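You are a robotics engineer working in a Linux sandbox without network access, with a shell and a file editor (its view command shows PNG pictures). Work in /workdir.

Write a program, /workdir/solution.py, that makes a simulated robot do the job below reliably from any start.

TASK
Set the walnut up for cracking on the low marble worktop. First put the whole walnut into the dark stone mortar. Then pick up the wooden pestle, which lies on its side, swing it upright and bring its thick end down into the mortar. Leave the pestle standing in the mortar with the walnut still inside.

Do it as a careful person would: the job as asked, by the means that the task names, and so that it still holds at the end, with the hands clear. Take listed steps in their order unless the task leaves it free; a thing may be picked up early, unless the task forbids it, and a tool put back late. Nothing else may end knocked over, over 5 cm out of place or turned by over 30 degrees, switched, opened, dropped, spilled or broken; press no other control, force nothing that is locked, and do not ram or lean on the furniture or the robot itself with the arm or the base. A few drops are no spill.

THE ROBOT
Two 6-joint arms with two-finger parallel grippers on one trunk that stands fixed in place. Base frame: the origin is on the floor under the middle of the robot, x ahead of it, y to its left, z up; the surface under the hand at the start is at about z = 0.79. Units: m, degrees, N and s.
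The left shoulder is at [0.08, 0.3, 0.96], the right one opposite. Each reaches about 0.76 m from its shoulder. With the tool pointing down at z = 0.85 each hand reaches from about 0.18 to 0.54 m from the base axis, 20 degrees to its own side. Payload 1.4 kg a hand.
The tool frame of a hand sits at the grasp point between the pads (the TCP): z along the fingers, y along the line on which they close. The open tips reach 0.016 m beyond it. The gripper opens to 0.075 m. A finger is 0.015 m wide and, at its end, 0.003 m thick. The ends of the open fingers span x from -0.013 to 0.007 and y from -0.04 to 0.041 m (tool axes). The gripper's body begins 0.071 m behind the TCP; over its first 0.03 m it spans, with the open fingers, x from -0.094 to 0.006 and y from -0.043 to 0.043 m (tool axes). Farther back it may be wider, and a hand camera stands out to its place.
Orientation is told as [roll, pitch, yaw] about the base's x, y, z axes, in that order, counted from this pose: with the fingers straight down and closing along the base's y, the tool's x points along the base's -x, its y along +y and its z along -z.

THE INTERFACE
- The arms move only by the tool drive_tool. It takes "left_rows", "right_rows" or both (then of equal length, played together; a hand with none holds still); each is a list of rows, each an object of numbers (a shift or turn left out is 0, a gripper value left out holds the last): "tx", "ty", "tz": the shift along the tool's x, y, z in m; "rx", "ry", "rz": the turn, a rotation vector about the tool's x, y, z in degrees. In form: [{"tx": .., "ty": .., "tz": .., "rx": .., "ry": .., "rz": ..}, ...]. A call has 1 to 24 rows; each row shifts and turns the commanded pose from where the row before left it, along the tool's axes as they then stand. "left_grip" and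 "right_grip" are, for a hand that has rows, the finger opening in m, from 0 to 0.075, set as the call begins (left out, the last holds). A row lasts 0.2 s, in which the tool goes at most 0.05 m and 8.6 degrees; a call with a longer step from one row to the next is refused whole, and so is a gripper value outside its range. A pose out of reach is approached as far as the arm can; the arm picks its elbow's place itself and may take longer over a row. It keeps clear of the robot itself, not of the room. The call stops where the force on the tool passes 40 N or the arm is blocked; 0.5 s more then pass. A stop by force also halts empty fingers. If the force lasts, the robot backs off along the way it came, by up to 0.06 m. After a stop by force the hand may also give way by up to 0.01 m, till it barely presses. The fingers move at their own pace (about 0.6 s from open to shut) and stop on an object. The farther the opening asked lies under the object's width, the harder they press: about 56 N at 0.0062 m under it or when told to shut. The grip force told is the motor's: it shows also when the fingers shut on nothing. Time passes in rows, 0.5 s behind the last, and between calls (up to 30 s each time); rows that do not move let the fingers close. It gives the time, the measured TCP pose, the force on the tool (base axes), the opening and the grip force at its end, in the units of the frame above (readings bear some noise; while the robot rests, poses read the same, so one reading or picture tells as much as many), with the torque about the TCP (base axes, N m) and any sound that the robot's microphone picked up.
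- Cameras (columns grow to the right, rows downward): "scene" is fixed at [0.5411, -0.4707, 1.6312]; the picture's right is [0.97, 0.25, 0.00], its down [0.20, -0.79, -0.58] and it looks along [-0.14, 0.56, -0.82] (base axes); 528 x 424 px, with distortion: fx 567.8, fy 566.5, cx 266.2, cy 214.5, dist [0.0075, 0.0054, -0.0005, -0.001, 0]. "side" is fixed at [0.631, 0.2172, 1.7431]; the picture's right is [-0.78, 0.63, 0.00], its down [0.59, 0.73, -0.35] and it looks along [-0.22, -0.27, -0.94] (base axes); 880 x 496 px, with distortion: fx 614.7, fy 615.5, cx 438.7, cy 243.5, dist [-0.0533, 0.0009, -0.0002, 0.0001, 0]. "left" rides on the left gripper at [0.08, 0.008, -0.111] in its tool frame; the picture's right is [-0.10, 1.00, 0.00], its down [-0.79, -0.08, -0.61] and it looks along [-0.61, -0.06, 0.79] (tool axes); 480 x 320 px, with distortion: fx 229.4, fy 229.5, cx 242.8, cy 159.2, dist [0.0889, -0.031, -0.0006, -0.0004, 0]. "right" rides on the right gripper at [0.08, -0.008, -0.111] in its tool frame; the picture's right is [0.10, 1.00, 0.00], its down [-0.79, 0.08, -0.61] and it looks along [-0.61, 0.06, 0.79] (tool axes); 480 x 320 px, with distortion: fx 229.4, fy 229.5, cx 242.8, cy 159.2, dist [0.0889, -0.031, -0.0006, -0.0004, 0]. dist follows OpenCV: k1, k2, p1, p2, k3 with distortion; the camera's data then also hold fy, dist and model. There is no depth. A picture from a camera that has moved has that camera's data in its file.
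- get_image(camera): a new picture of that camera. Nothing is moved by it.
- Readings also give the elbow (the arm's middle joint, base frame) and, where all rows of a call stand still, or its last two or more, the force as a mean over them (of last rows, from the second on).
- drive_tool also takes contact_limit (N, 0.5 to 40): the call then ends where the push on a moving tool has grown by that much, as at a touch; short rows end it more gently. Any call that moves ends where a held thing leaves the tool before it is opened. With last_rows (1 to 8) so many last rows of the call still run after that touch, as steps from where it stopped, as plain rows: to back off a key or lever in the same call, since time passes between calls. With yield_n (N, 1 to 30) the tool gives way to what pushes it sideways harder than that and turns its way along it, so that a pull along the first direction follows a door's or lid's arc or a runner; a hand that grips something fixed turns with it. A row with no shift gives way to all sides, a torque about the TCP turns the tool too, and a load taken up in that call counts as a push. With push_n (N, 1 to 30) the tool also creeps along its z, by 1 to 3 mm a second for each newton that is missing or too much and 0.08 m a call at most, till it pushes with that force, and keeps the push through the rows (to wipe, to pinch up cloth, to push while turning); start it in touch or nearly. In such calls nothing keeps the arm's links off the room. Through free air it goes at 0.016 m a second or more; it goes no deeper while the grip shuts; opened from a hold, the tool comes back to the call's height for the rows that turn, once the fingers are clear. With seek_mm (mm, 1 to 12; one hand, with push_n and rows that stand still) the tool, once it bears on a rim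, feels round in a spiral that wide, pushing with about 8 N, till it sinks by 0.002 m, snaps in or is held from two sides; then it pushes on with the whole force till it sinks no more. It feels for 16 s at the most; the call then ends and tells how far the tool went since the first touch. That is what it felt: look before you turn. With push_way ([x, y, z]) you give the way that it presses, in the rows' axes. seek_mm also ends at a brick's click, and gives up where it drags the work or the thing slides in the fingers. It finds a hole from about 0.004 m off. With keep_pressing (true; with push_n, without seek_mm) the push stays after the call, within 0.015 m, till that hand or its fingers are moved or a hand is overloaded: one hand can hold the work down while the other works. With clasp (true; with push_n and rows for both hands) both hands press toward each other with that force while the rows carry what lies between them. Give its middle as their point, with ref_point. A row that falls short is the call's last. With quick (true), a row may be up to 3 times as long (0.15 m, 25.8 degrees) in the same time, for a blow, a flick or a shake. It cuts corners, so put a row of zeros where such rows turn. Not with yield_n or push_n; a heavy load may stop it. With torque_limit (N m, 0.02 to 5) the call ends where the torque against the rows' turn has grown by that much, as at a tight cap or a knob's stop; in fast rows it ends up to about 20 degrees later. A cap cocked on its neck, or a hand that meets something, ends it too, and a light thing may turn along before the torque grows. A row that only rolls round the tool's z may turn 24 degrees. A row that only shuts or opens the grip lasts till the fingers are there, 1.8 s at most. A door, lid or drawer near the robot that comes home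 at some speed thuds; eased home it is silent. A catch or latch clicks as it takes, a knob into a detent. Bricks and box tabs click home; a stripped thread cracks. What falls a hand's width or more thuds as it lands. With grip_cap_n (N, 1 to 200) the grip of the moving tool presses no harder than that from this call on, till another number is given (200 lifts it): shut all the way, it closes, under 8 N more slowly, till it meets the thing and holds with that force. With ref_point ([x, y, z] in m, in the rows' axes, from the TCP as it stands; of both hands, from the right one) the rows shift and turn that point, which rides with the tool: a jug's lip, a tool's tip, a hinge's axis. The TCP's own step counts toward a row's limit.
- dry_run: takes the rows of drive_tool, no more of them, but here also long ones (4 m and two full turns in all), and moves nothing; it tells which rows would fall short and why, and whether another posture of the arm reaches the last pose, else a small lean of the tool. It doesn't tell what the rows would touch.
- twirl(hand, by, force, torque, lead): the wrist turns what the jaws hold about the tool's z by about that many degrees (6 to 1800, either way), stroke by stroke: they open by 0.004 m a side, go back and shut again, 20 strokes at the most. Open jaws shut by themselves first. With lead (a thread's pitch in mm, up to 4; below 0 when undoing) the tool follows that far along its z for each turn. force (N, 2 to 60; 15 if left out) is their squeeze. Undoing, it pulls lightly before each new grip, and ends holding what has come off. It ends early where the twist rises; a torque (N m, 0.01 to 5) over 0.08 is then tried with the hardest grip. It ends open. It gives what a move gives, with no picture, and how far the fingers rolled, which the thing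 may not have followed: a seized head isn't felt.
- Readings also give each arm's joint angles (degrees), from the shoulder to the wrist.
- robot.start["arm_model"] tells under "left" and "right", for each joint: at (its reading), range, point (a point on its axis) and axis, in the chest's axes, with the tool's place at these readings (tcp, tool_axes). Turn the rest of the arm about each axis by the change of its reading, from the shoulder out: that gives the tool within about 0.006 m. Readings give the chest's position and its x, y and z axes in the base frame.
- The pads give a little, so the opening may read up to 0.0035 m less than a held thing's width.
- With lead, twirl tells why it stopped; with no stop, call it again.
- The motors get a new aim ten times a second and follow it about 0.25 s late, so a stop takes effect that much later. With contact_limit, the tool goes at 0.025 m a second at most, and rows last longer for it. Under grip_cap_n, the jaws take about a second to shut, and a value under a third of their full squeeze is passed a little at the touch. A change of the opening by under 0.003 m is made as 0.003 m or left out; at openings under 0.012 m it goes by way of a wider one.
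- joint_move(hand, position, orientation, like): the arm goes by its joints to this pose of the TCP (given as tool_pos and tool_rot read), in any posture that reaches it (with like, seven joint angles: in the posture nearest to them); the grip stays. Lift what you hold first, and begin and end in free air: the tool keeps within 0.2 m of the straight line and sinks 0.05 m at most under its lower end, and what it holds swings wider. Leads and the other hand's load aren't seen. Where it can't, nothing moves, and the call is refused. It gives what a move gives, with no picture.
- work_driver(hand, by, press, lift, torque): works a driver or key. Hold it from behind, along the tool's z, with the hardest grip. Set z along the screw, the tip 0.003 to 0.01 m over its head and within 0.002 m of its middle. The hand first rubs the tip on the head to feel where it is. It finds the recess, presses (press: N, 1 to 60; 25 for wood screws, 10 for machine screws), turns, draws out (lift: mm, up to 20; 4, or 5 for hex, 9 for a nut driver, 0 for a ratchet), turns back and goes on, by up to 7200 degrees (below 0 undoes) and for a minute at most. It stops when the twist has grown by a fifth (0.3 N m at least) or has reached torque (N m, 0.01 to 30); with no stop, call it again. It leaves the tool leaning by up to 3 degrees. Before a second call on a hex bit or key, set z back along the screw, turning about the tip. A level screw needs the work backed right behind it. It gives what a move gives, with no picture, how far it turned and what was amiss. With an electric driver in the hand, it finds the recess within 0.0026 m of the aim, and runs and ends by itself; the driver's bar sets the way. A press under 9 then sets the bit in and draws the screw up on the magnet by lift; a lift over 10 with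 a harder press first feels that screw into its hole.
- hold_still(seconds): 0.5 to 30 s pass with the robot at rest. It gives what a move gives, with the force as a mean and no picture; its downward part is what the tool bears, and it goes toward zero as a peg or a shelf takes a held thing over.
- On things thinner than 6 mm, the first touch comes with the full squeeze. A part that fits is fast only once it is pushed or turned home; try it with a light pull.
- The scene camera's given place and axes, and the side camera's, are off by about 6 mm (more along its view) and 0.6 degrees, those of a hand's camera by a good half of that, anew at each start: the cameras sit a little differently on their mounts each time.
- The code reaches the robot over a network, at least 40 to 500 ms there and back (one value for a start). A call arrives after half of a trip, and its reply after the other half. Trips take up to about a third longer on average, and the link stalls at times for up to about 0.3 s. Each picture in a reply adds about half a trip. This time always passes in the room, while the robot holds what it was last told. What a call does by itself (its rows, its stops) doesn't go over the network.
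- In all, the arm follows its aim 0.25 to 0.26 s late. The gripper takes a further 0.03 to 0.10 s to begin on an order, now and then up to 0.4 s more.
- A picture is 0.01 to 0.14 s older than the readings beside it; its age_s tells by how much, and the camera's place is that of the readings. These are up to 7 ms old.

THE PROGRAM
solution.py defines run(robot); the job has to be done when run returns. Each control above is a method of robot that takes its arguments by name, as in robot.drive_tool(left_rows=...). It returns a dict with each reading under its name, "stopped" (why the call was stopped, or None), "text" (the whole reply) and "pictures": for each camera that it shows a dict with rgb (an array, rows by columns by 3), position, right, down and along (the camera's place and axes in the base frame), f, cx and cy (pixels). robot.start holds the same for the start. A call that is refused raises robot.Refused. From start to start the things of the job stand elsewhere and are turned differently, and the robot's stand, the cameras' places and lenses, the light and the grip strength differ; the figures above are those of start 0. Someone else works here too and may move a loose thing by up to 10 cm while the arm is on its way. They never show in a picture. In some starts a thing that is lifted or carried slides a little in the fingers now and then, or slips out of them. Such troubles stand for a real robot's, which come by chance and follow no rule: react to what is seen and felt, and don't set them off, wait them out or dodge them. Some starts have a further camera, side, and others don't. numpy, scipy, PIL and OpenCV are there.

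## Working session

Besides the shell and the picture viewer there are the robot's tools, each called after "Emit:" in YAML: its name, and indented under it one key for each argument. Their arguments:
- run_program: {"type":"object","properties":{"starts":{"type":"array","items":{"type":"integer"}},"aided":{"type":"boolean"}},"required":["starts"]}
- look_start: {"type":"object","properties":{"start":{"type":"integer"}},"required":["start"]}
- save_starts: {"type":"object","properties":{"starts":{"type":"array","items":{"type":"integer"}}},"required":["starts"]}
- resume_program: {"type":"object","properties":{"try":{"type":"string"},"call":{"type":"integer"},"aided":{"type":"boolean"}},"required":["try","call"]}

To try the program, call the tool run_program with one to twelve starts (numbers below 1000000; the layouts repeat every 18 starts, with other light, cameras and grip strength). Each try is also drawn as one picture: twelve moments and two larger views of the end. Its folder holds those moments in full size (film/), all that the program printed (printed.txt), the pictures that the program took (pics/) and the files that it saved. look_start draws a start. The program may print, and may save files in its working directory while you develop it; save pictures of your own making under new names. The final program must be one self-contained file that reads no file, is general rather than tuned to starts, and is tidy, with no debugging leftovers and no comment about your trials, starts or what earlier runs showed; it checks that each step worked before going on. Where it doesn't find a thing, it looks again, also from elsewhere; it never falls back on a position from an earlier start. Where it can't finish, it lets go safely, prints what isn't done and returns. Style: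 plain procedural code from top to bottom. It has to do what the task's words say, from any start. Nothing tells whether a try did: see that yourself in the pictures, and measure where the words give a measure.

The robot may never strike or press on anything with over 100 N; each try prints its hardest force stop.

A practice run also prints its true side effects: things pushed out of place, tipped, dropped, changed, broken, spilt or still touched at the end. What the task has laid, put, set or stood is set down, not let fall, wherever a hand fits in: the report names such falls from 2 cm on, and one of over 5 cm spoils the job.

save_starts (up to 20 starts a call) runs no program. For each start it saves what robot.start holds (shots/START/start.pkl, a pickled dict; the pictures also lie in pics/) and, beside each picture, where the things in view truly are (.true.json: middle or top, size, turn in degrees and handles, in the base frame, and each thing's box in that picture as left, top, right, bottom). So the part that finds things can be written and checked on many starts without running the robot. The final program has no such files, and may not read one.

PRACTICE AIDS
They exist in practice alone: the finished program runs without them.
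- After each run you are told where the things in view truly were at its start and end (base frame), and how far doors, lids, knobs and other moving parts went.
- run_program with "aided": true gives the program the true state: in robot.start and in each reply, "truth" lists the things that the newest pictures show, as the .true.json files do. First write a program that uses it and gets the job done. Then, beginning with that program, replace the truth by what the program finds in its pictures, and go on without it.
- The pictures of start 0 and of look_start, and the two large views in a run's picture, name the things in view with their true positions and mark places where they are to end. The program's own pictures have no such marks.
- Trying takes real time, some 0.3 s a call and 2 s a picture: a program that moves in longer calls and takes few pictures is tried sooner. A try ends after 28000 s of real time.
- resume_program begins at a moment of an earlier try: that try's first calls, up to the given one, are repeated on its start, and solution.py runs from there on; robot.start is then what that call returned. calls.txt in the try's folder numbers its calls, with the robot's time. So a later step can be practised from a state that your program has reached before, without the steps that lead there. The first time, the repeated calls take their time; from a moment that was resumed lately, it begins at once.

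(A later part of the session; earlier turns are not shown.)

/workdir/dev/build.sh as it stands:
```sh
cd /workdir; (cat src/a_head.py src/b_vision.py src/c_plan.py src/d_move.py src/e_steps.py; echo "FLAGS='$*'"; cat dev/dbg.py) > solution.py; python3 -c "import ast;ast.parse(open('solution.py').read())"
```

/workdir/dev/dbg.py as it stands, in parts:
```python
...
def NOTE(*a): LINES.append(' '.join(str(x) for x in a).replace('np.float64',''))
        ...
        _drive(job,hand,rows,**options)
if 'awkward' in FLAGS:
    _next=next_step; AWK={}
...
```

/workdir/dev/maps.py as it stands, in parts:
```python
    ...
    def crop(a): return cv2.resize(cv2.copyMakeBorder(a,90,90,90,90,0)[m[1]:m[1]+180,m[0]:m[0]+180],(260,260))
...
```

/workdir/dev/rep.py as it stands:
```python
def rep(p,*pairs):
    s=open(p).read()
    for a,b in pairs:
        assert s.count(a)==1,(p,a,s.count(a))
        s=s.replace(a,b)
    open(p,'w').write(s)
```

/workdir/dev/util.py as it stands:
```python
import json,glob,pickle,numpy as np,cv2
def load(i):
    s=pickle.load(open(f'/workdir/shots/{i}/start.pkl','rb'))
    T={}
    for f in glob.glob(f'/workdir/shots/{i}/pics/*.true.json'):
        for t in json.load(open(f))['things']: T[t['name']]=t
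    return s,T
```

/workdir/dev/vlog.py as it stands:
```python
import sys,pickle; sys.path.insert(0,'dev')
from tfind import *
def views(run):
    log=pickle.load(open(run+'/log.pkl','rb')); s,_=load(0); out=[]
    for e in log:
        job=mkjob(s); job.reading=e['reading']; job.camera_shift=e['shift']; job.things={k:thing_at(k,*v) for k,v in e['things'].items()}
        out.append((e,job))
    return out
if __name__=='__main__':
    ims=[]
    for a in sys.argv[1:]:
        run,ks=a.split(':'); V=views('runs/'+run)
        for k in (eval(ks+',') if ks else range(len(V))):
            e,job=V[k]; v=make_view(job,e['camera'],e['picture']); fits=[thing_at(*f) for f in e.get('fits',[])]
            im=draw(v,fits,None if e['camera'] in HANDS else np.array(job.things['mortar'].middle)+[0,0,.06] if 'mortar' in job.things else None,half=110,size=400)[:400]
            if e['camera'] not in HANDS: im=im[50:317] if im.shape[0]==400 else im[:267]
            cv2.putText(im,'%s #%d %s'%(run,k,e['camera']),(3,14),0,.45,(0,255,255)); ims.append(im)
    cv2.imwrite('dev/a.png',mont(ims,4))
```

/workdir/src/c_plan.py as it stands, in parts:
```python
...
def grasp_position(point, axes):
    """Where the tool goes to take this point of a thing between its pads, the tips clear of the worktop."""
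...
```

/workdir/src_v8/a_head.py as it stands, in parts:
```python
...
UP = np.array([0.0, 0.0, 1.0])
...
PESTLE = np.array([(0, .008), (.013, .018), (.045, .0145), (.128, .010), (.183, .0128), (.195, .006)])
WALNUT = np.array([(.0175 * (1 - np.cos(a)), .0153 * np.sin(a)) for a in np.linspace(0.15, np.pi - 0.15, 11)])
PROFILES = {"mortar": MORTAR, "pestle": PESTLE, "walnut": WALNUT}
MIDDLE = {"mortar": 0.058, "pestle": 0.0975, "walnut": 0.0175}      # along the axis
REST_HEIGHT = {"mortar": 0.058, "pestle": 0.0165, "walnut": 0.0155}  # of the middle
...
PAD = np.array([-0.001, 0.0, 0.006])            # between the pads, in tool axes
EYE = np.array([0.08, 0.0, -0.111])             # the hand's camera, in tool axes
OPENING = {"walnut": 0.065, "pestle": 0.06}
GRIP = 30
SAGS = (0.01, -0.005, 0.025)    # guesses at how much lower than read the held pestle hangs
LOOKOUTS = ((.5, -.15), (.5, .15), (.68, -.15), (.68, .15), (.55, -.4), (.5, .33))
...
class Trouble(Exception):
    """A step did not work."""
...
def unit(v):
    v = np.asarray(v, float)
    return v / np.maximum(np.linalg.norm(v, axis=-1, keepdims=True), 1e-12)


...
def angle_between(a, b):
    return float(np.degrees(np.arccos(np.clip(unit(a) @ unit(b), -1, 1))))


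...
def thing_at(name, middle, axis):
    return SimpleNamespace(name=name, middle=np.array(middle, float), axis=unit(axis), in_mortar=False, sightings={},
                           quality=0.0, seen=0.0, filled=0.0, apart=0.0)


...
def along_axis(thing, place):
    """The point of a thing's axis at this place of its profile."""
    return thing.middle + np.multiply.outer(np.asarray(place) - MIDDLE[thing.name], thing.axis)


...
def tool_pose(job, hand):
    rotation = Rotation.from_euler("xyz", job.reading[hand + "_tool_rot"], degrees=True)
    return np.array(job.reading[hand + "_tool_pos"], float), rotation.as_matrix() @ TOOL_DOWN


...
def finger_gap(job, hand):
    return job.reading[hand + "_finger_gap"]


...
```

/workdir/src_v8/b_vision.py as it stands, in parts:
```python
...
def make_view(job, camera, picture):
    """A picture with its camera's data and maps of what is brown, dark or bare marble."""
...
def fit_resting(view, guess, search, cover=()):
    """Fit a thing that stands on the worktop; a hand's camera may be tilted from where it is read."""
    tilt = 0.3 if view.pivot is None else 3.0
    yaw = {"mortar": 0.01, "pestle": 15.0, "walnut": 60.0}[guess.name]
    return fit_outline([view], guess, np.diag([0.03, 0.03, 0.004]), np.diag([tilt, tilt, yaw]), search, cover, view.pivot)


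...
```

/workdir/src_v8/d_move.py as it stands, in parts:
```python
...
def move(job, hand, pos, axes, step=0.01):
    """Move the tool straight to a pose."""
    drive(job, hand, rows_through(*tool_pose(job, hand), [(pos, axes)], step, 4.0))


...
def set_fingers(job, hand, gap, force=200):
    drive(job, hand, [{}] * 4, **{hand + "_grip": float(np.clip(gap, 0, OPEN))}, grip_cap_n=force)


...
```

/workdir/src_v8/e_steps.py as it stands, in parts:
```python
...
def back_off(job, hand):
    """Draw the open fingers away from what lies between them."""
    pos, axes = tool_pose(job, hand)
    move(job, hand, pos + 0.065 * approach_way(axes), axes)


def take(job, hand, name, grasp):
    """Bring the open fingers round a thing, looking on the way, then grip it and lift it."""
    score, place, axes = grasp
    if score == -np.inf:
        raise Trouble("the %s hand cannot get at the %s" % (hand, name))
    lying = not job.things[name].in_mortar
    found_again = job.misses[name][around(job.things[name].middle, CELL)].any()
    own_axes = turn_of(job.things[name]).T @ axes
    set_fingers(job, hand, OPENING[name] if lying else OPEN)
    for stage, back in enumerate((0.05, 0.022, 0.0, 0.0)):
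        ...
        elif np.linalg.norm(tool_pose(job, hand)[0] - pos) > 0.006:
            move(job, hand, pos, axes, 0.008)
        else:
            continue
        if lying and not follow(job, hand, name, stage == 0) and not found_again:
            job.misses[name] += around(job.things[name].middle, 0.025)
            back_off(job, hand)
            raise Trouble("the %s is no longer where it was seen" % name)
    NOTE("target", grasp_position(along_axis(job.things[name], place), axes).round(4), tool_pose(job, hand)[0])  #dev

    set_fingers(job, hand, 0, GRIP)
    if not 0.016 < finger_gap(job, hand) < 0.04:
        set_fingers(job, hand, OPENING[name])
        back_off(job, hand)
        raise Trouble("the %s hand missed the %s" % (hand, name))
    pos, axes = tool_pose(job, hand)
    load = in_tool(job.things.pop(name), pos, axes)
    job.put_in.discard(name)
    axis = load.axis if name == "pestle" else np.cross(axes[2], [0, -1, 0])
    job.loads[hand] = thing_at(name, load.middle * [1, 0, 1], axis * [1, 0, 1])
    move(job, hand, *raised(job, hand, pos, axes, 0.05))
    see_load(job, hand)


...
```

```bash
cd /workdir; sed -n 1,30p dev/tfind.py; cat > dev/t42.py <<'E'
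import sys,re,glob,pickle; sys.path.insert(0,'dev')
from vlog import *
from util import load as load2
cases=[]
for f in sorted(glob.glob('runs/*/trace.txt')):
    n=int(f.split('start')[1].split('/')[0]); L=open(f).read().split('\n')
    if int(f[5:8])<10: continue
    fol=[]
    for l in L:
        if l.startswith('follow') and 'walnut' in l: fol.append(int(l.split('#')[1].split()[0]))
        m=re.search(r"_grip': 0(\.0)?, 'grip_cap_n': 30.*-> (\[[^\]]*\]) (\[[^\]]*\]) gap ([\d.]+)",l)
        if m: break
    if len(fol)<3 or not m: continue
    V=views(f[:-10]); T=load2(n%18)[1]['walnut']
    vs=[]
    for k in fol:
        e,job=V[k]; v=make_view(job,e['camera'],e['picture']); vs.append((v,job.things['walnut'],tool_pose(job,e['camera'])))
    cases.append((n%18,f[5:-10],vs,np.array(T['centre']),T['yaw'],float(m[4])))
pickle.dump(cases,open('dev/wal.pkl','wb')); print(len(cases))
E
python3 dev/t42.py; ls -la dev/wal.pkl
```

```text
import sys,time; sys.path.insert(0,'dev')
from util import *; from mont import mont
exec(open('src/a_head.py').read()+open('src/b_vision.py').read())
def mkjob(s): return SimpleNamespace(loads={},put_in=set(),misses={n:np.zeros(GRID_X.shape) for n in PROFILES},bare=np.zeros(GRID_X.shape,bool),reading=s,arms={h:arm_geometry(s,h) for h in HANDS},camera_shift={h:np.zeros(3) for h in HANDS})
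NM={'mortar':'stone mortar','walnut':'walnut','pestle':'pestle'}
if __name__=='__main__':
  ids=eval(sys.argv[1]); E={n:[] for n in NM}; Q={n:[] for n in NM}; F={n:[] for n in NM}; t0=time.time()
  for i in ids:
    s,T=load(i); job=mkjob(s)
    if i==0:
        for h in HANDS:
            p,R=tool_pose(job,h); q,sp=inverse(job.arms[h],p,R); print(q.round(1),sp,s[h+'_joint angles'])
            q=np.array([20,30,60,-20,35,70.]); p,R,_,_=forward(job.arms[h],q); print(inverse(job.arms[h],p,R))
    for c in ['scene','side']:
        if c not in s['pictures']: continue
        v=make_view(job,c,s['pictures'][c]); cover=[]
        for n in ['mortar','pestle','walnut']:
            DEBUG_FITS.clear(); f=find_in_view(v,n,cover=cover); tr=np.array(T[NM[n]]['centre'])
            if n!='walnut' and f: cover=cover+[f]
            for g in DEBUG_FITS:
                if g.quality>0 and np.linalg.norm(g.middle-tr)>0.05: F[n].append((round(g.quality,2),round(g.seen,2),round(float(g.filled),2),round(g.apart,2),round(certainty(g),2),i,c))
            if f is None or np.linalg.norm(f.middle-tr)>0.04 or (n=='pestle' and f.axis[0]<0.99):
                print(i,c,n,'MISS' if f is None else ('BAD',(f.middle-tr).round(3),f.axis.round(2)),[(round(g.quality,2),round(g.seen,2),round(float(g.filled),2),round(g.apart,2)) for g in DEBUG_FITS if g.quality>0 and np.linalg.norm(g.middle-tr)<0.04])
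            else: E[n].append(f.middle-tr); Q[n].append((f.quality,f.seen,f.filled,f.apart,certainty(f)))
  for n in NM:
    e=np.array(E[n])*1e3; print(n,len(e),'mean',e.mean(0).round(1),'sd',e.std(0).round(1),'max',np.abs(e).max(0).round(1),'Qmin',np.min(Q[n],0).round(2),'Qmed',np.median(Q[n],0).round(2))
    print('   false',[tuple(map(lambda a:round(float(a),2) if not isinstance(a,(str,int)) else a,x)) for x in sorted(F[n],key=lambda x:-x[4])[:4]])
  print(time.time()-t0)
def draw(v,things,centre=None,half=60,size=420):
    im=(255*(v.rgb[...,::-1]/255)**.55).astype(np.uint8); im[v.free<.5,0]//=2
79
-rw-r--r-- 1 agent agent 1828735716 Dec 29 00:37 dev/wal.pkl
```

```bash
cd /workdir; python3 - <<'E'
import pickle,sys,collections
sys.path.insert(0,'dev')
cases=pickle.load(open('dev/wal.pkl','rb'))
cnt=collections.Counter(); keep=[]
for c in cases[::-1]:
    cnt[c[0]]+=1
    if cnt[c[0]]<=(5 if c[0]==9 else 2): keep.append(c)
pickle.dump(keep[::-1],open('dev/wal.pkl','wb')); print(len(keep))
E
cat > dev/t43.py <<'E'
import sys,pickle; sys.path.insert(0,'dev')
from tfind import *
cases=pickle.load(open('dev/wal.pkl','rb'))
def model(L,R,p):
    a=np.linspace(0.15,np.pi-0.15,11); c,s=np.cos(a),np.sin(a)
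    PROFILES['walnut']=np.c_[0.0175-L/2*np.sign(c)*np.abs(c)**(2/p),R*s**(2/p)]
for L,R,p in eval(sys.argv[1]):
    model(L,R,p); res={}
    for lay,name,vs,w,yaw,gap in cases:
        t=thing_at('walnut',*[getattr(vs[0][1],k) for k in('middle','axis')])
        for v,_,(pos,axes) in vs: t=fit_resting(v,t,0.012)
        ray=unit(w-v.position); res.setdefault(lay,[]).append(((t.middle-w)@ray*1e3,angle_between(axes[:,2],-UP),t.quality))
    low=[k for k in sorted(res) if np.mean([r[1] for r in res[k]])>15]; top=[k for k in sorted(res) if k not in low]
    f=lambda ks:np.array([np.mean([r[0] for r in res[k]]) for k in ks])
    print((L,R,p),'low',dict(zip(low,f(low).round().astype(int).tolist())),'mean %.1f sd %.1f'%(f(low).mean(),f(low).std()),'| top mean %.1f sd %.1f'%(f(top).mean(),f(top).std()),'q %.3f'%np.mean([r[2] for k in res for r in res[k]]))
E
time python3 dev/t43.py "[(.035,.0153,2),(.037,.0153,2),(.039,.0153,2),(.035,.0153,2.3),(.036,.015,2.3),(.036,.0157,2),(.035,.015,2.6),(.038,.0148,2.3)]"
```

```text
39
(0.035, 0.0153, 2) low {0: 2, 1: 9, 2: -4, 4: -1, 6: -9, 9: -8, 11: -4, 12: -3, 17: -6} mean -2.6 sd 5.1 | top mean -7.9 sd 1.9 q 0.966
(0.037, 0.0153, 2) low {0: 2, 1: 11, 2: -2, 4: 1, 6: -5, 9: -2, 11: -3, 12: 1, 17: -1} mean 0.2 sd 4.6 | top mean -4.8 sd 2.0 q 0.974
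(0.039, 0.0153, 2) low {0: 4, 1: 12, 2: -1, 4: 2, 6: -3, 9: 1, 11: -2, 12: 5, 17: 1} mean 2.1 sd 4.2 | top mean -2.5 sd 1.9 q 0.968
(0.035, 0.0153, 2.3) low {0: 5, 1: 11, 2: -2, 4: 2, 6: -4, 9: -3, 11: -1, 12: 1, 17: -1} mean 0.9 sd 4.4 | top mean -4.3 sd 2.2 q 0.973
(0.036, 0.015, 2.3) low {0: 4, 1: 10, 2: -3, 4: 1, 6: -4, 9: -2, 11: -3, 12: 1, 17: -1} mean 0.4 sd 4.2 | top mean -4.6 sd 2.1 q 0.975
(0.036, 0.0157, 2) low {0: 6, 1: 12, 2: -1, 4: 3, 6: -5, 9: -4, 11: 0, 12: 1, 17: -1} mean 1.2 sd 5.0 | top mean -4.3 sd 2.1 q 0.966
(0.035, 0.015, 2.6) low {0: 6, 1: 10, 2: -1, 4: 3, 6: -2, 9: 0, 11: -1, 12: 2, 17: 1} mean 1.9 sd 3.5 | top mean -3.2 sd 2.2 q 0.963
(0.038, 0.0148, 2.3) low {0: 5, 1: 9, 2: 0, 4: 1, 6: -3, 9: 0, 11: -3, 12: 3, 17: 0} mean 1.3 sd 3.5 | top mean -2.2 sd 2.0 q 0.958
real	1m8.189s
user	0m52.480s
sys	0m13.729s
```

```bash
cd /workdir; python3 dev/t43.py "[(.037,.015,2.15),(.037,.015,2.3),(.036,.0148,2.3),(.037,.0148,2.2),(.036,.0148,2.45),(.038,.015,2.0)]"; cat dev/t14.py | head -40; python3 - <<'E'
from PIL import Image, ImageDraw
import glob,os
ims=[]
for r in ('runs/024_start823915','runs/024_start457992','runs/024_start160181'):
    fs=sorted(f for f in glob.glob(r+'/pics/*_right.png') if not os.path.basename(f).startswith('000'))[2:7]
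    for f in fs:
        im=Image.open(f).convert('RGB').crop((150,70,340,240)).resize((266,238)).point(lambda v:min(255,int(255*(v/255)**0.7)))
        ImageDraw.Draw(im).text((3,3),r[14:]+' '+os.path.basename(f),fill='yellow'); ims.append(im)
o=Image.new('RGB',(5*266,3*238))
for k,i in enumerate(ims): o.paste(i,(k%5*266,k//5*238))
o.save('dev/a.png')
E
```

```text
(0.037, 0.015, 2.15) low {0: 2, 1: 10, 2: -2, 4: 0, 6: -5, 9: -2, 11: -4, 12: 1, 17: -1} mean -0.1 sd 4.3 | top mean -4.7 sd 2.0 q 0.980
(0.037, 0.015, 2.3) low {0: 5, 1: 11, 2: -1, 4: 2, 6: -3, 9: 0, 11: -3, 12: 3, 17: 1} mean 1.6 sd 3.9 | top mean -2.9 sd 2.0 q 0.971
(0.036, 0.0148, 2.3) low {0: 3, 1: 8, 2: -2, 4: 0, 6: -5, 9: -3, 11: -5, 12: 0, 17: -2} mean -0.8 sd 3.8 | top mean -5.6 sd 2.0 q 0.977
(0.037, 0.0148, 2.2) low {0: 2, 1: 9, 2: -1, 4: 0, 6: -5, 9: -2, 11: -5, 12: 0, 17: -2} mean -0.6 sd 4.0 | top mean -5.0 sd 1.9 q 0.979
(0.036, 0.0148, 2.45) low {0: 5, 1: 9, 2: -1, 4: 1, 6: -3, 9: -1, 11: -4, 12: 1, 17: 0} mean 0.7 sd 3.7 | top mean -3.9 sd 2.0 q 0.965
(0.038, 0.015, 2.0) low {0: 0, 1: 9, 2: -3, 4: -1, 6: -6, 9: -2, 11: -5, 12: 1, 17: -2} mean -0.9 sd 4.3 | top mean -5.0 sd 1.8 q 0.972
import sys,glob,re; sys.path.insert(0,'dev')
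from vlog import *
for f in ('c_plan','d_move','e_steps'): exec(open('src/%s.py'%f).read())
def SHOW(*a): pass
def NOTE(*a): pass
import tfind; tfind.SHOW=SHOW
from multiprocessing import Pool
def one(run):
    V=views(run); out=[]; seen=set()
    for k in map(int,re.findall(r'TRUE survey #(\d+)',open(run+'/trace.txt').read())):
        e,job=V[k]; T=e['truth']; key=str([np.round(T[n]['centre'],2) for n in('pestle','walnut') if n in T])
        if key in seen or 'pestle' not in T: continue
        seen.add(key)
        ks=[k] if e['camera']=='scene' else [k-1,k]
        for use in ([ks[:1],ks] if len(ks)>1 else [ks]):
            job.things={}
            vs=[make_view(job,V[j][0]['camera'],V[j][0]['picture']) for j in use]; res=[]
            for n in('mortar','pestle','walnut'):
                t=find_thing(job,vs,n,.3)
                if t is None:
                    res.append('-')
                    if n=='mortar': break
                    continue
                job.things[n]=t; d=np.linalg.norm(t.middle-T[NM[n]]['centre']) if NM[n] in T else 9
                res.append('ok' if d<.035 else 'BAD%.2f'%d)
            out.append((run[5:],use,res,T['pestle']['centre'][2]>.85,'walnut' in T and T['walnut']['centre'][2]>.825))
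    return out
if __name__=='__main__':
    runs=sorted(r[:-8] for p in sys.argv[1:] for r in glob.glob('runs/%s/log.pkl'%p))
    R=sum(Pool(4).map(one,runs),[])
    from collections import Counter
    print(Counter((len(r[1]),r[3],r[4],tuple(x[:3] for x in r[2])) for r in R))
    for r in R:
        if any('BAD' in x for x in r[2]) or '-' in r[2][:2]: print(r)
```

View /workdir/dev/a.png

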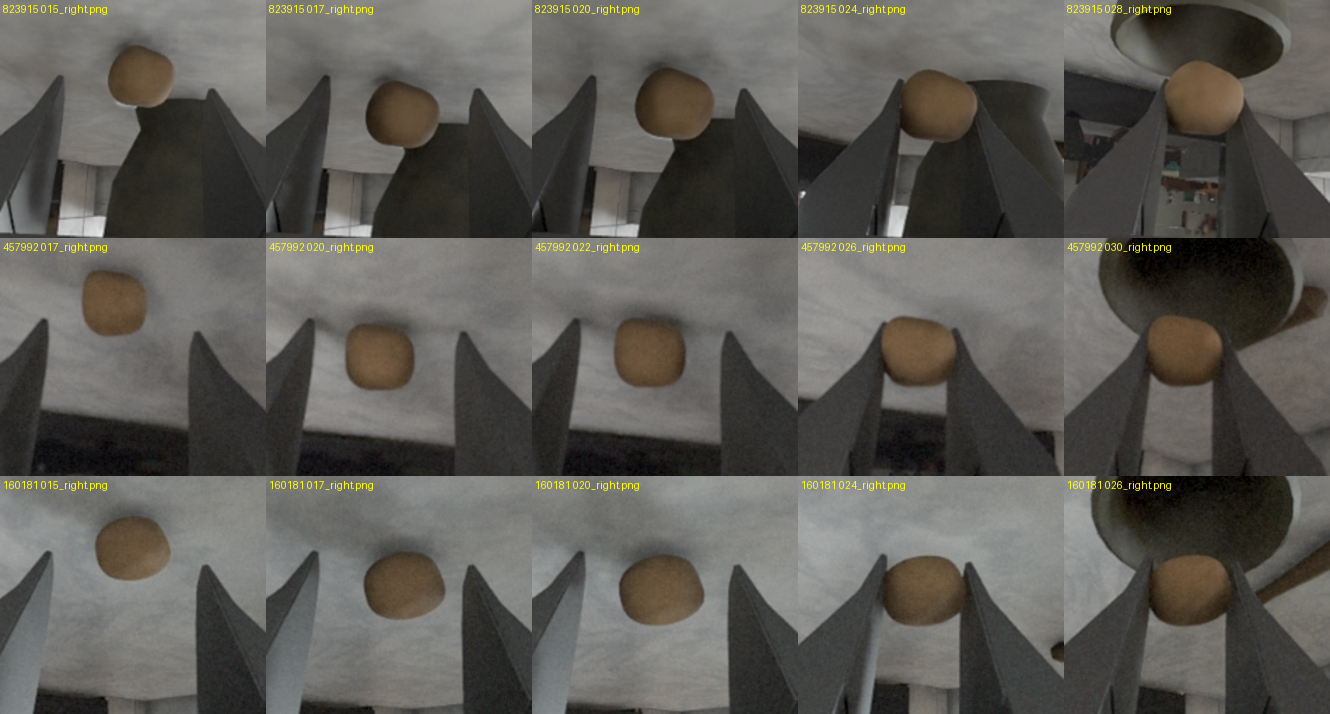

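```bash
cd /workdir; rm dev/wal.pkl; python3 - <<'E'
import sys
sys.path.insert(0,'dev')
from rep import rep
rep('src/a_head.py',
("WALNUT = np.array([(.0175 * (1 - np.cos(a)), .0153 * np.sin(a)) for a in np.linspace(0.15, np.pi - 0.15, 11)])",
 "WALNUT = np.array([(.0185 * (1 - np.cos(a)), .0148 * np.sin(a) ** 0.82) for a in np.linspace(0.15, np.pi - 0.15, 11)])"),
('"walnut": 0.0175}      # along the axis','"walnut": 0.0185}      # along the axis'),
('GRIP = 30\n','NARROWEST = {"walnut": 0.0265, "pestle": 0.016}  # the least opening read in a grip across the middle\nGRIP = 30\n'))
rep('src/e_steps.py',
("""    set_fingers(job, hand, 0, GRIP)
    if not 0.016 < finger_gap(job, hand) < 0.04:
        set_fingers(job, hand, OPENING[name])
        back_off(job, hand)
        raise Trouble("the %s hand missed the %s" % (hand, name))
    pos, axes = tool_pose(job, hand)
""","""    grip(job, hand, name)
    pos, axes = tool_pose(job, hand)
"""),
("""def take(job, hand, name, grasp):
""",'''def grip(job, hand, name):
    """Shut the fingers on a thing; where they catch only the walnut's edge, feel for it farther off, then nearer."""
    shifts = [0.009, -0.018] if name == "walnut" else []
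    set_fingers(job, hand, 0, GRIP)
    while not NARROWEST[name] < finger_gap(job, hand) < 0.04:
        touched = finger_gap(job, hand) > 0.012
        set_fingers(job, hand, OPENING[name])
        if not (touched and shifts):
            back_off(job, hand)
            raise Trouble("the %s hand missed the %s" % (hand, name))
        pos, axes = tool_pose(job, hand)
        shift = shifts.pop(0) * unit((axes @ (PAD - EYE)) * [1, 1, 0])
        NOTE("TROUBLE regrip", shift.round(4))  #dev
        move(job, hand, pos + shift + 0.002 * UP, axes, 0.005)
        job.things[name].middle += tool_pose(job, hand)[0] - pos
        set_fingers(job, hand, 0, GRIP)


def take(job, hand, name, grasp):
'''),
("""    NOTE("target", grasp_position(along_axis(job.things[name], place), axes).round(4), tool_pose(job, hand)[0])  #dev

""","""    NOTE("target", grasp_position(along_axis(job.things[name], place), axes).round(4), tool_pose(job, hand)[0])  #dev
"""))
s=open('dev/dbg.py').read()
s=s[:s.index("if 'awkward' in FLAGS")]+'''for _flag,_d in (('near',-0.012),('far',0.014)):
    if _flag in FLAGS:
        _follow=follow; BIAS=[_d]
        def follow(job,hand,name,first):
            before=job.things[name]; ok=_follow(job,hand,name,first)
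            if name=='walnut' and job.things[name] is not before and BIAS:
                pos,axes=tool_pose(job,hand); t=job.things[name]; t.middle=t.middle+BIAS[0]*unit(t.middle-pos-axes@EYE)
            return ok
        _grip=grip
        def grip(job,hand,name):
            BIAS.clear(); _grip(job,hand,name)
if 'short' in FLAGS:
    _next=next_step
    def next_step(job):
        step=_next(job)
        return None if step is put_pestle_in else step
'''
open('dev/dbg.py','w').write(s)
E
sh dev/build.sh near short; sed -n '/^def grip/,/^def let_go/p' src/e_steps.py
```

```text
def grip(job, hand, name):
    """Shut the fingers on a thing; where they catch only the walnut's edge, feel for it farther off, then nearer."""
    shifts = [0.009, -0.018] if name == "walnut" else []
    set_fingers(job, hand, 0, GRIP)
    while not NARROWEST[name] < finger_gap(job, hand) < 0.04:
        touched = finger_gap(job, hand) > 0.012
        set_fingers(job, hand, OPENING[name])
        if not (touched and shifts):
            back_off(job, hand)
            raise Trouble("the %s hand missed the %s" % (hand, name))
        pos, axes = tool_pose(job, hand)
        shift = shifts.pop(0) * unit((axes @ (PAD - EYE)) * [1, 1, 0])
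        NOTE("TROUBLE regrip", shift.round(4))  #dev
        move(job, hand, pos + shift + 0.002 * UP, axes, 0.005)
        job.things[name].middle += tool_pose(job, hand)[0] - pos
        set_fingers(job, hand, 0, GRIP)


def take(job, hand, name, grasp):
    """Bring the open fingers round a thing, looking on the way, then grip it and lift it."""
    score, place, axes = grasp
    if score == -np.inf:
        raise Trouble("the %s hand cannot get at the %s" % (hand, name))
    lying = not job.things[name].in_mortar
    found_again = job.misses[name][around(job.things[name].middle, CELL)].any()
    own_axes = turn_of(job.things[name]).T @ axes
    set_fingers(job, hand, OPENING[name] if lying else OPEN)
    for stage, back in enumerate((0.05, 0.022, 0.0, 0.0)):
        axes = turn_of(job.things[name]) @ own_axes
        pos = grasp_position(along_axis(job.things[name], place), axes) + back * approach_way(axes)
        if stage == 0:
            approach(job, hand, pos, axes)
        elif np.linalg.norm(tool_pose(job, hand)[0] - pos) > 0.006:
            move(job, hand, pos, axes, 0.008)
        else:
            continue
        if lying and not follow(job, hand, name, stage == 0) and not found_again:
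            job.misses[name] += around(job.things[name].middle, 0.025)
            back_off(job, hand)
            raise Trouble("the %s is no longer where it was seen" % name)
    NOTE("target", grasp_position(along_axis(job.things[name], place), axes).round(4), tool_pose(job, hand)[0])  #dev
    grip(job, hand, name)
    pos, axes = tool_pose(job, hand)
    load = in_tool(job.things.pop(name), pos, axes)
    job.put_in.discard(name)
    axis = load.axis if name == "pestle" else np.cross(axes[2], [0, -1, 0])
    job.loads[hand] = thing_at(name, load.middle * [1, 0, 1], axis * [1, 0, 1])
    move(job, hand, *raised(job, hand, pos, axes, 0.05))
    see_load(job, hand)


def let_go(job, hand):
```

Emit:
run_program:
  starts: [474435,6,1,14]

```text
start 474435: the program ran to its end; ended at 79 s after 53 calls; force stops 0; side effects: none; picture: runs/031_start474435/film.png
truly, at the start (base frame, m): walnut middle [0.486, -0.223, 0.806], turned -131.0 degrees; stone mortar middle [0.463, -0.109, 0.848], turned 11.0 degrees; pestle middle [0.5, 0.1, 0.807], turned 0.0 degrees; curtain ring middle [0.282, -0.302, 0.7], slid to 0.0 (shut 0.0, open 0.478); curtain ring middle [0.282, 0.268, 0.7], slid to 0.0 (shut 0.0, open 0.08); curtain ring middle [0.282, -0.19, 0.7], slid to 0.0 (shut 0.0, open 0.399); curtain ring middle [0.282, -0.416, 0.7], slid to 0.0 (shut 0.0, open 0.558); pecorino piece middle [0.57, -0.5, 0.825], turned -82.0 degrees; dry bread crust middle [0.625, -0.44, 0.825], turned -98.0 degrees; wooden board middle [0.6, -0.47, 0.8], turned -90.0 degrees; curtain ring middle [0.282, 0.126, 0.7], slid to 0.0 (shut 0.0, open 0.159); dry bread crust middle [0.625, -0.5, 0.825], turned -95.0 degrees
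truly, at the end (base frame, m): walnut middle [0.461, -0.096, 0.835], turned 153.0 degrees; stone mortar middle [0.463, -0.109, 0.848], turned 11.0 degrees; pestle middle [0.5, 0.1, 0.807], turned 0.0 degrees; curtain ring middle [0.282, 0.268, 0.7], slid to 0.0 (shut 0.0, open 0.08); pecorino piece middle [0.57, -0.44, 0.825], turned -96.0 degrees; curtain ring middle [0.282, -0.302, 0.7], slid to 0.0 (shut 0.0, open 0.478); curtain ring middle [0.282, 0.126, 0.7], slid to 0.0 (shut 0.0, open 0.159); pecorino piece middle [0.57, -0.5, 0.825], turned -82.0 degrees; dry bread crust middle [0.625, -0.44, 0.825], turned -98.0 degrees; curtain ring middle [0.282, -0.19, 0.7], slid to 0.0 (shut 0.0, open 0.399); wooden board middle [0.6, -0.47, 0.8], turned -90.0 degrees; curtain ring middle [0.282, -0.416, 0.7], slid to 0.0 (shut 0.0, open 0.558); dry bread crust middle [0.625, -0.5, 0.825], turned -95.0 degrees
truly, parts that move: curtain ring slides from 0 (shut) to 478 (open) mm: 0 at the start, 0 to 0 on the way, 0 at the end; curtain ring slides from 0 (shut) to 80 (open) mm: 0 at the start, 0 to 0 on the way, 0 at the end; curtain ring slides from 0 (shut) to 399 (open) mm: 0 at the start, 0 to 0 on the way, 0 at the end; curtain ring slides from 0 (shut) to 558 (open) mm: 0 at the start, 0 to 0 on the way, 0 at the end; curtain ring slides from 0 (shut) to 159 (open) mm: 0 at the start, 0 to 0 on the way, 0 at the end; curtain ring slides from 0 (shut) to 718 (open) mm: 0 at the start, 0 to 0 on the way, 0 at the end
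Trying again: the right hand missed the walnut.
The walnut is in the mortar and the pestle stands in it.

start 6: the program ran to its end; ended at 73 s after 55 calls; force stops 0; side effects: none; picture: runs/031_start6/film.png
truly, at the start (base frame, m): walnut middle [0.602, -0.191, 0.806], turned 150.0 degrees; stone mortar middle [0.645, 0.003, 0.848], turned 144.0 degrees; pestle middle [0.55, 0.2, 0.807], turned 0.0 degrees; curtain ring middle [0.332, 0.368, 0.7], slid to 0.0 (shut 0.0, open 0.08); curtain ring middle [0.332, 0.226, 0.7], slid to 0.0 (shut 0.0, open 0.159); curtain ring middle [0.332, -0.202, 0.7], slid to 0.0 (shut 0.0, open 0.478); curtain ring middle [0.332, -0.405, 0.7], slid to 0.0 (shut 0.0, open 0.638); pecorino piece middle [0.62, -0.34, 0.825], turned -96.0 degrees; pecorino piece middle [0.62, -0.4, 0.825], turned -82.0 degrees; curtain ring middle [0.332, -0.494, 0.7], slid to 0.0 (shut 0.0, open 0.718); curtain ring middle [0.332, 0.105, 0.7], slid to 0.0 (shut 0.0, open 0.239); wooden board middle [0.65, -0.37, 0.8], turned -90.0 degrees; curtain ring middle [0.332, -0.09, 0.7], slid to 0.0 (shut 0.0, open 0.399); dry bread crust middle [0.675, -0.34, 0.825], turned -98.0 degrees; dry bread crust middle [0.675, -0.4, 0.825], turned -95.0 degrees; bowl middle [0.665, -0.65, 0.821], turned 103.0 degrees
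truly, at the end (base frame, m): walnut middle [0.661, -0.005, 0.836], turned 165.0 degrees; stone mortar middle [0.645, 0.003, 0.848], turned 144.0 degrees; pestle middle [0.55, 0.2, 0.807], turned 0.0 degrees; curtain ring middle [0.332, 0.368, 0.7], slid to 0.0 (shut 0.0, open 0.08); curtain ring middle [0.332, 0.226, 0.7], slid to 0.0 (shut 0.0, open 0.159); pecorino piece middle [0.62, -0.34, 0.825], turned -96.0 degrees; pecorino piece middle [0.62, -0.4, 0.825], turned -82.0 degrees; curtain ring middle [0.332, 0.105, 0.7], slid to 0.0 (shut 0.0, open 0.239); curtain ring middle [0.332, -0.405, 0.7], slid to 0.0 (shut 0.0, open 0.638); wooden board middle [0.65, -0.37, 0.8], turned -90.0 degrees; dry bread crust middle [0.675, -0.34, 0.825], turned -98.0 degrees; dry bread crust middle [0.675, -0.4, 0.825], turned -95.0 degrees; curtain ring middle [0.332, -0.494, 0.7], slid to 0.0 (shut 0.0, open 0.718)
truly, parts that move: curtain ring slides from 0 (shut) to 80 (open) mm: 0 at the start, 0 to 0 on the way, 0 at the end; curtain ring slides from 0 (shut) to 159 (open) mm: 0 at the start, 0 to 0 on the way, 0 at the end; curtain ring slides from 0 (shut) to 478 (open) mm: 0 at the start, 0 to 0 on the way, 0 at the end; curtain ring slides from 0 (shut) to 638 (open) mm: 0 at the start, 0 to 0 on the way, 0 at the end; curtain ring slides from 0 (shut) to 718 (open) mm: 0 at the start, 0 to 0 on the way, 0 at the end; curtain ring slides from 0 (shut) to 239 (open) mm: 0 at the start, 0 to 0 on the way, 0 at the end; curtain ring slides from 0 (shut) to 399 (open) mm: 0 at the start, 0 to 0 on the way, 0 at the end; drum grater drum turns from 0 (shut) to 360 (open) degrees: 0 at the start, 0 to 0 on the way, 0 at the end
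Trying again: the right hand missed the walnut.
The walnut is in the mortar and the pestle stands in it.

start 1: the program ran to its end; ended at 93 s after 74 calls; force stops 0; side effects: none; picture: runs/031_start1/film.png
truly, at the start (base frame, m): walnut middle [0.649, -0.169, 0.806], turned 45.0 degrees; stone mortar middle [0.67, -0.04, 0.848], turned -70.0 degrees; pestle middle [0.6, 0.15, 0.807], turned 0.0 degrees; curtain ring middle [0.382, 0.318, 0.7], slid to 0.0 (shut 0.0, open 0.08); curtain ring middle [0.382, -0.252, 0.7], slid to 0.0 (shut 0.0, open 0.478); curtain ring middle [0.382, -0.366, 0.7], slid to 0.0 (shut 0.0, open 0.558); curtain ring middle [0.382, 0.176, 0.7], slid to 0.0 (shut 0.0, open 0.159); curtain ring middle [0.382, -0.455, 0.7], slid to 0.0 (shut 0.0, open 0.638); curtain ring middle [0.382, -0.14, 0.7], slid to 0.0 (shut 0.0, open 0.399); pecorino piece middle [0.67, -0.39, 0.825], turned -96.0 degrees; curtain ring middle [0.382, 0.055, 0.7], slid to 0.0 (shut 0.0, open 0.239); curtain ring middle [0.382, -0.544, 0.7], slid to 0.0 (shut 0.0, open 0.718); curtain ring middle [0.382, -0.051, 0.7], slid to 0.0 (shut 0.0, open 0.319); pecorino piece middle [0.67, -0.45, 0.825], turned -82.0 degrees; wooden board middle [0.7, -0.42, 0.8], turned -90.0 degrees; dry bread crust middle [0.725, -0.39, 0.825], turned -98.0 degrees
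truly, at the end (base frame, m): walnut middle [0.695, 0.01, 0.835], turned 73.0 degrees; stone mortar middle [0.678, 0.012, 0.848], turned -69.0 degrees; pestle middle [0.6, 0.15, 0.807], turned 0.0 degrees; curtain ring middle [0.382, 0.318, 0.7], slid to 0.0 (shut 0.0, open 0.08); curtain ring middle [0.382, 0.176, 0.7], slid to 0.0 (shut 0.0, open 0.159); curtain ring middle [0.382, -0.252, 0.7], slid to 0.0 (shut 0.0, open 0.478); curtain ring middle [0.382, -0.366, 0.7], slid to 0.0 (shut 0.0, open 0.558); curtain ring middle [0.382, -0.14, 0.7], slid to 0.0 (shut 0.0, open 0.399); curtain ring middle [0.382, -0.455, 0.7], slid to 0.0 (shut 0.0, open 0.638); curtain ring middle [0.382, 0.055, 0.7], slid to 0.0 (shut 0.0, open 0.239); pecorino piece middle [0.67, -0.39, 0.825], turned -96.0 degrees; pecorino piece middle [0.67, -0.45, 0.825], turned -82.0 degrees; curtain ring middle [0.382, -0.051, 0.7], slid to 0.0 (shut 0.0, open 0.319); curtain ring middle [0.382, -0.544, 0.7], slid to 0.0 (shut 0.0, open 0.718); wooden board middle [0.7, -0.42, 0.8], turned -90.0 degrees; dry bread crust middle [0.725, -0.39, 0.825], turned -98.0 degrees
truly, parts that move: curtain ring slides from 0 (shut) to 80 (open) mm: 0 at the start, 0 to 0 on the way, 0 at the end; curtain ring slides from 0 (shut) to 478 (open) mm: 0 at the start, 0 to 0 on the way, 0 at the end; curtain ring slides from 0 (shut) to 558 (open) mm: 0 at the start, 0 to 0 on the way, 0 at the end; curtain ring slides from 0 (shut) to 159 (open) mm: 0 at the start, 0 to 0 on the way, 0 at the end; curtain ring slides from 0 (shut) to 638 (open) mm: 0 at the start, 0 to 0 on the way, 0 at the end; curtain ring slides from 0 (shut) to 399 (open) mm: 0 at the start, 0 to 0 on the way, 0 at the end; curtain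 ring slides from 0 (shut) to 239 (open) mm: 0 at the start, 0 to 0 on the way, 0 at the end; curtain ring slides from 0 (shut) to 718 (open) mm: 0 at the start, 0 to 0 on the way, 0 at the end
Trying again: the right hand missed the walnut.
Trying again: the mortar has been moved.
The walnut is in the mortar and the pestle stands in it.

start 14: the program ran to its end; ended at 80 s after 57 calls; force stops 0; side effects: none; picture: runs/031_start14/film.png
truly, at the start (base frame, m): walnut middle [0.464, -0.089, 0.806], turned -96.0 degrees; stone mortar middle [0.691, -0.006, 0.848], turned -163.0 degrees; pestle middle [0.6, 0.15, 0.807], turned 0.0 degrees; curtain ring middle [0.382, 0.318, 0.7], slid to 0.0 (shut 0.0, open 0.08); curtain ring middle [0.382, -0.252, 0.7], slid to 0.0 (shut 0.0, open 0.478); curtain ring middle [0.382, -0.366, 0.7], slid to 0.0 (shut 0.0, open 0.558); curtain ring middle [0.382, 0.176, 0.7], slid to 0.0 (shut 0.0, open 0.159); curtain ring middle [0.382, -0.455, 0.7], slid to 0.0 (shut 0.0, open 0.638); curtain ring middle [0.382, -0.14, 0.7], slid to 0.0 (shut 0.0, open 0.399); pecorino piece middle [0.67, -0.39, 0.825], turned -96.0 degrees; curtain ring middle [0.382, -0.544, 0.7], slid to 0.0 (shut 0.0, open 0.718); curtain ring middle [0.382, 0.055, 0.7], slid to 0.0 (shut 0.0, open 0.239); curtain ring middle [0.382, -0.051, 0.7], slid to 0.0 (shut 0.0, open 0.319); pecorino piece middle [0.67, -0.45, 0.825], turned -82.0 degrees; wooden board middle [0.7, -0.42, 0.8], turned -90.0 degrees; dry bread crust middle [0.725, -0.39, 0.825], turned -98.0 degrees
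truly, at the end (base frame, m): walnut middle [0.695, 0.011, 0.835], turned -113.0 degrees; stone mortar middle [0.691, -0.006, 0.848], turned -163.0 degrees; pestle middle [0.6, 0.15, 0.807], turned 0.0 degrees; curtain ring middle [0.382, 0.318, 0.7], slid to 0.0 (shut 0.0, open 0.08); curtain ring middle [0.382, 0.176, 0.7], slid to 0.0 (shut 0.0, open 0.159); curtain ring middle [0.382, -0.252, 0.7], slid to 0.0 (shut 0.0, open 0.478); curtain ring middle [0.382, -0.366, 0.7], slid to 0.0 (shut 0.0, open 0.558); curtain ring middle [0.382, -0.14, 0.7], slid to 0.0 (shut 0.0, open 0.399); pecorino piece middle [0.67, -0.39, 0.825], turned -96.0 degrees; curtain ring middle [0.382, 0.055, 0.7], slid to 0.0 (shut 0.0, open 0.239); pecorino piece middle [0.67, -0.45, 0.825], turned -82.0 degrees; wooden board middle [0.7, -0.42, 0.8], turned -90.0 degrees; dry bread crust middle [0.725, -0.39, 0.825], turned -98.0 degrees; curtain ring middle [0.382, -0.051, 0.7], slid to 0.0 (shut 0.0, open 0.319); dry bread crust middle [0.725, -0.45, 0.825], turned -95.0 degrees
truly, parts that move: curtain ring slides from 0 (shut) to 80 (open) mm: 0 at the start, 0 to 0 on the way, 0 at the end; curtain ring slides from 0 (shut) to 478 (open) mm: 0 at the start, 0 to 0 on the way, 0 at the end; curtain ring slides from 0 (shut) to 558 (open) mm: 0 at the start, 0 to 0 on the way, 0 at the end; curtain ring slides from 0 (shut) to 159 (open) mm: 0 at the start, 0 to 0 on the way, 0 at the end; curtain ring slides from 0 (shut) to 638 (open) mm: 0 at the start, 0 to 0 on the way, 0 at the end; curtain ring slides from 0 (shut) to 399 (open) mm: 0 at the start, 0 to 0 on the way, 0 at the end; curtain ring slides from 0 (shut) to 718 (open) mm: 0 at the start, 0 to 0 on the way,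 0 at the end; curtain ring slides from 0 (shut) to 239 (open) mm: 0 at the start, 0 to 0 on the way, 0 at the end
Trying again: the right hand missed the walnut.
The walnut is in the mortar and the pestle stands in it.
```

```bash
cd /workdir; for r in 474435 6 1 14; do echo == $r; grep -v "still?\|^scene\|^side\|travel\|pestle" runs/031_start$r/trace.txt | grep -A7 "^target" | cut -c1-175; done
```

```text
== 474435
target [ 0.4894 -0.2522  0.819 ] [ 0.4893 -0.2498  0.821 ]
    c17 t25 r n4 {'right_grip': 0.0, 'grip_cap_n': 30} -> [0.4876, -0.2497, 0.8182] [-0.1, -35.2, 100.6] gap 0.0000 F[-1.1, -0.2, 0.7] 
    c18 t27 r n4 {'right_grip': 0.065, 'grip_cap_n': 200} -> [0.4875, -0.2497, 0.8181] [-0.1, -35.2, 100.6] gap 0.0653 F[-1.8, 0.5, 0.5] 
    c19 t29 r n7  -> [0.4878, -0.2662, 0.8695] [1.6, -35.8, 99.5] gap 0.0653 F[-1.3, 0.6, -1.9] 
TROUBLE the right hand missed the walnut
TRUE survey #11
located False #11 mortar [ 0.4632 -0.1157  0.848 ] [0. 0. 1.] q 0.00 
located False #11 walnut [ 0.4812 -0.2231  0.8055] [0.75 0.67 0.  ] q 0.00 
--
target [ 0.4851 -0.2297  0.811 ] [ 0.4863 -0.2353  0.8125]
    c36 t54 r n4 {'right_grip': 0.0, 'grip_cap_n': 30} -> [0.4862, -0.2341, 0.8113] [-0.1, -35.2, 100.9] gap 0.0313 F[2.1, -1.1, 1.5] 
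    c37 t56 r n5  -> [0.4958, -0.2341, 0.845] [-5.6, -34.3, 104.0] gap 0.0313 F[2.2, -0.5, -2.5] 
held #20 walnut [ 0.4942 -0.2238  0.8404] [-0.19  0.98 -0.01] q 0.82 seen 0.55 fill 0.92 apart 0.73 strain 0.6 
load [-0.0045  0.      0.0089] [-0.817  0.     0.576] -> [-0.006   0.      0.0097] [-0.817 -0.     0.576]
    c39 t62 r n24  -> [0.4453, -0.1167, 0.997] [-0.1, -11.2, 25.5] gap 0.0313 F[3.5, 0.5, 2.3] 
close #21 mortar [ 0.4598 -0.1089  0.8469] [ 0.03 -0.01  1.  ] q 0.66 seen 0.79 fill 0.96 apart 0.85 strain 0.8 
held #22 walnut [ 0.4524 -0.1132  0.9889] [ 0.82  0.39 -0.41] q 0.89 seen 0.55 fill 0.92 apart 0.74 strain 0.5 
== 6
target [ 0.5802 -0.1967  0.8221] [ 0.5824 -0.1959  0.8239]
    c17 t23 r n4 {'right_grip': 0.0, 'grip_cap_n': 30} -> [0.5811, -0.1959, 0.8193] [0.0, -19.8, 11.3] gap 0.0000 F[-5.3, -1.5, 0.6] 
    c18 t25 r n4 {'right_grip': 0.065, 'grip_cap_n': 200} -> [0.5812, -0.1962, 0.8193] [0.0, -19.8, 11.2] gap 0.0649 F[-6.4, -1.6, -0.6] 
    c19 t27 r n7  -> [0.5689, -0.1985, 0.8701] [0.0, -18.3, 11.3] gap 0.0649 F[-7.9, -2.2, -3.4] 
TROUBLE the right hand missed the walnut
    c20 t31 r n13  -> [0.4056, -0.2963, 0.9431] [0.0, -10.7, 0.7] gap 0.0649 F[7.1, 1.0, 1.4] 
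TRUE survey #11
located False #11 mortar [ 0.6424 -0.0076  0.848 ] [0. 0. 1.] q 0.00 
--
target [ 0.6006 -0.1958  0.8126] [ 0.6007 -0.1943  0.8137]
    c37 t52 r n4 {'right_grip': 0.0, 'grip_cap_n': 30} -> [0.5988, -0.1944, 0.8084] [0.2, -19.6, 11.1] gap 0.0279 F[-1.8, 0.0, -0.2] 
    c38 t54 r n5  -> [0.6071, -0.1928, 0.8416] [0.3, -23.2, 11.1] gap 0.0279 F[7.6, 1.2, 0.0] 
held #20 walnut [ 0.6122 -0.1918  0.8402] [0.98 0.19 0.06] q 1.00 seen 0.44 fill 0.93 apart 1.00 strain 0.9 
load [-0.0038 -0.      0.0025] [-0.942  0.     0.335] -> [-0.0042  0.      0.0033] [-0.942 -0.     0.335]
    c40 t56 r n8  -> [0.5813, -0.0258, 0.985] [-0.3, -41.8, 28.0] gap 0.0279 F[5.7, 1.8, 3.1] 
    c41 t58 r n2  -> [0.5802, -0.0289, 0.9602] [-0.2, -39.7, 27.6] gap 0.0279 F[3.7, 2.6, 1.9] 
close #21 mortar [ 0.6449 -0.0047  0.8417] [0.03 0.03 1.  ] q 0.77 seen 0.69 fill 0.86 apart 0.83 strain 1.3 
== 1
target [ 0.6405 -0.1815  0.8134] [ 0.6421 -0.186   0.8189]
    c19 t24 r n4 {'right_grip': 0.0, 'grip_cap_n': 30} -> [0.6437, -0.1856, 0.8207] [-1.1, -40.9, 57.9] gap 0.0000 F[2.2, -0.7, 1.2] 
    c20 t25 r n4 {'right_grip': 0.065, 'grip_cap_n': 200} -> [0.6424, -0.1858, 0.8203] [-0.8, -40.7, 57.7] gap 0.0650 F[-8.1, 0.1, 0.5] 
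    c21 t27 r n7  -> [0.626, -0.2019, 0.8649] [0.6, -39.3, 56.5] gap 0.0650 F[1.4, 1.2, -0.9] 
TROUBLE the right hand missed the walnut
    c22 t32 r n18  -> [0.4096, -0.3015, 0.9511] [0.2, -11.8, 1.2] gap 0.0650 F[-3.8, -0.5, -0.8] 
TRUE survey #12
located False #12 mortar [ 0.6715 -0.0324  0.848 ] [0. 0. 1.] q 0.00 
--
target [ 0.6498 -0.1679  0.8158] [ 0.6581 -0.1663  0.81  ]
    c56 t73 r n4 {'right_grip': 0.0, 'grip_cap_n': 30} -> [0.6569, -0.1672, 0.8093] [-0.3, -35.7, 12.6] gap 0.0343 F[7.0, 0.9, 1.9] 
    c57 t74 r n5  -> [0.6613, -0.1669, 0.8411] [-0.1, -37.8, 12.4] gap 0.0343 F[0.7, 0.5, -1.5] 
held #31 walnut [ 0.6594 -0.1677  0.8421] [0.98 0.21 0.04] q 0.87 seen 0.58 fill 0.92 apart 0.78 strain 0.5 
load [ 0.001   0.     -0.0034] [-0.812  0.     0.584] -> [ 0.0009 -0.0004 -0.002 ] [-0.812 -0.     0.584]
    c59 t76 r n5  -> [0.5806, -0.0416, 0.9973] [0.1, -40.7, 26.4] gap 0.0343 F[13.7, 5.5, 4.5] 
close #32 mortar [0.6816 0.0141 0.8535] [-0.03 -0.02  1.  ] q 0.89 seen 0.81 fill 0.87 apart 1.00 strain 1.0 
held #33 walnut [ 0.5798 -0.0429  0.9987] [0.89 0.44 0.09] q 0.91 seen 0.57 fill 0.92 apart 0.89 strain 0.4 
== 14
target [ 0.4537 -0.1091  0.8333] [ 0.4527 -0.1089  0.8289]
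    c19 t26 r n4 {'right_grip': 0.0, 'grip_cap_n': 30} -> [0.451, -0.1096, 0.831] [0.6, 0.0, 58.3] gap 0.0000 F[-0.7, 0.5, -1.2] 
    c20 t28 r n4 {'right_grip': 0.065, 'grip_cap_n': 200} -> [0.4522, -0.1091, 0.8308] [0.4, -0.2, 58.3] gap 0.0653 F[0.0, 0.5, -2.1] 
    c21 t30 r n7  -> [0.452, -0.1092, 0.8911] [0.7, 0.3, 58.3] gap 0.0653 F[-1.4, -0.4, -2.4] 
TROUBLE the right hand missed the walnut
    c22 t34 r n15  -> [0.4066, -0.3019, 0.9521] [0.2, -11.5, 0.2] gap 0.0653 F[2.4, 0.5, 2.0] 
TRUE survey #12
located False #12 mortar [ 0.6879 -0.0049  0.848 ] [0. 0. 1.] q 0.00 
--
target [ 0.4579 -0.0923  0.8143] [ 0.4599 -0.0911  0.8158]
    c39 t56 r n4 {'right_grip': 0.0, 'grip_cap_n': 30} -> [0.4591, -0.0915, 0.8139] [-0.3, -0.2, 58.7] gap 0.0286 F[-2.4, -0.6, 1.7] 
    c40 t58 r n5  -> [0.4673, -0.0878, 0.8471] [-2.1, -4.3, 58.6] gap 0.0286 F[4.3, 4.0, -0.5] 
held #21 walnut [ 0.4669 -0.0877  0.8419] [0.52 0.85 0.07] q 1.00 seen 0.46 fill 0.94 apart 1.00 strain 0.6 
load [0.0003 0.     0.0055] [-1.     0.     0.003] -> [0.0005 0.0006 0.0051] [-1.    -0.     0.003]
    c42 t61 r n10  -> [0.5787, -0.0535, 0.9874] [0.1, -38.7, 25.8] gap 0.0286 F[-0.3, 0.3, -2.7] 
close #22 mortar [ 0.6854 -0.0092  0.8425] [ 0.06 -0.05  1.  ] q 0.80 seen 0.83 fill 0.86 apart 0.89 strain 1.9 
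held #23 walnut [ 0.5817 -0.0514  0.9837] [0.7  0.34 0.62] q 0.98 seen 0.45 fill 0.94 apart 0.67 strain 0.2 
```

```bash
cd /workdir; python3 - <<'E'
s=open('dev/dbg.py').read()
i=s.index("for _flag,_d in"); j=s.index("if 'short' in FLAGS")
s=s[:i]+'''if 'offgrip' in FLAGS:
    _grip=grip; ONCE=[1]
    def grip(job,hand,name):
        if name=='walnut' and ONCE:
            ONCE.clear(); pos,axes=tool_pose(job,hand); m=job.things['mortar'].middle
            d=0.019 if m[0]>0.66 and job.things['walnut'].middle[0]>0.6 else -0.011
            move(job,hand,pos+d*unit((axes@(PAD-EYE))*[1,1,0])+0.002*UP,axes,0.005)
            job.things[name].middle+=tool_pose(job,hand)[0]-pos; NOTE('target forced',d)
        _grip(job,hand,name)
'''+s[j:]
open('dev/dbg.py','w').write(s)
E
sh dev/build.sh offgrip short
```

```text
(no output)
```

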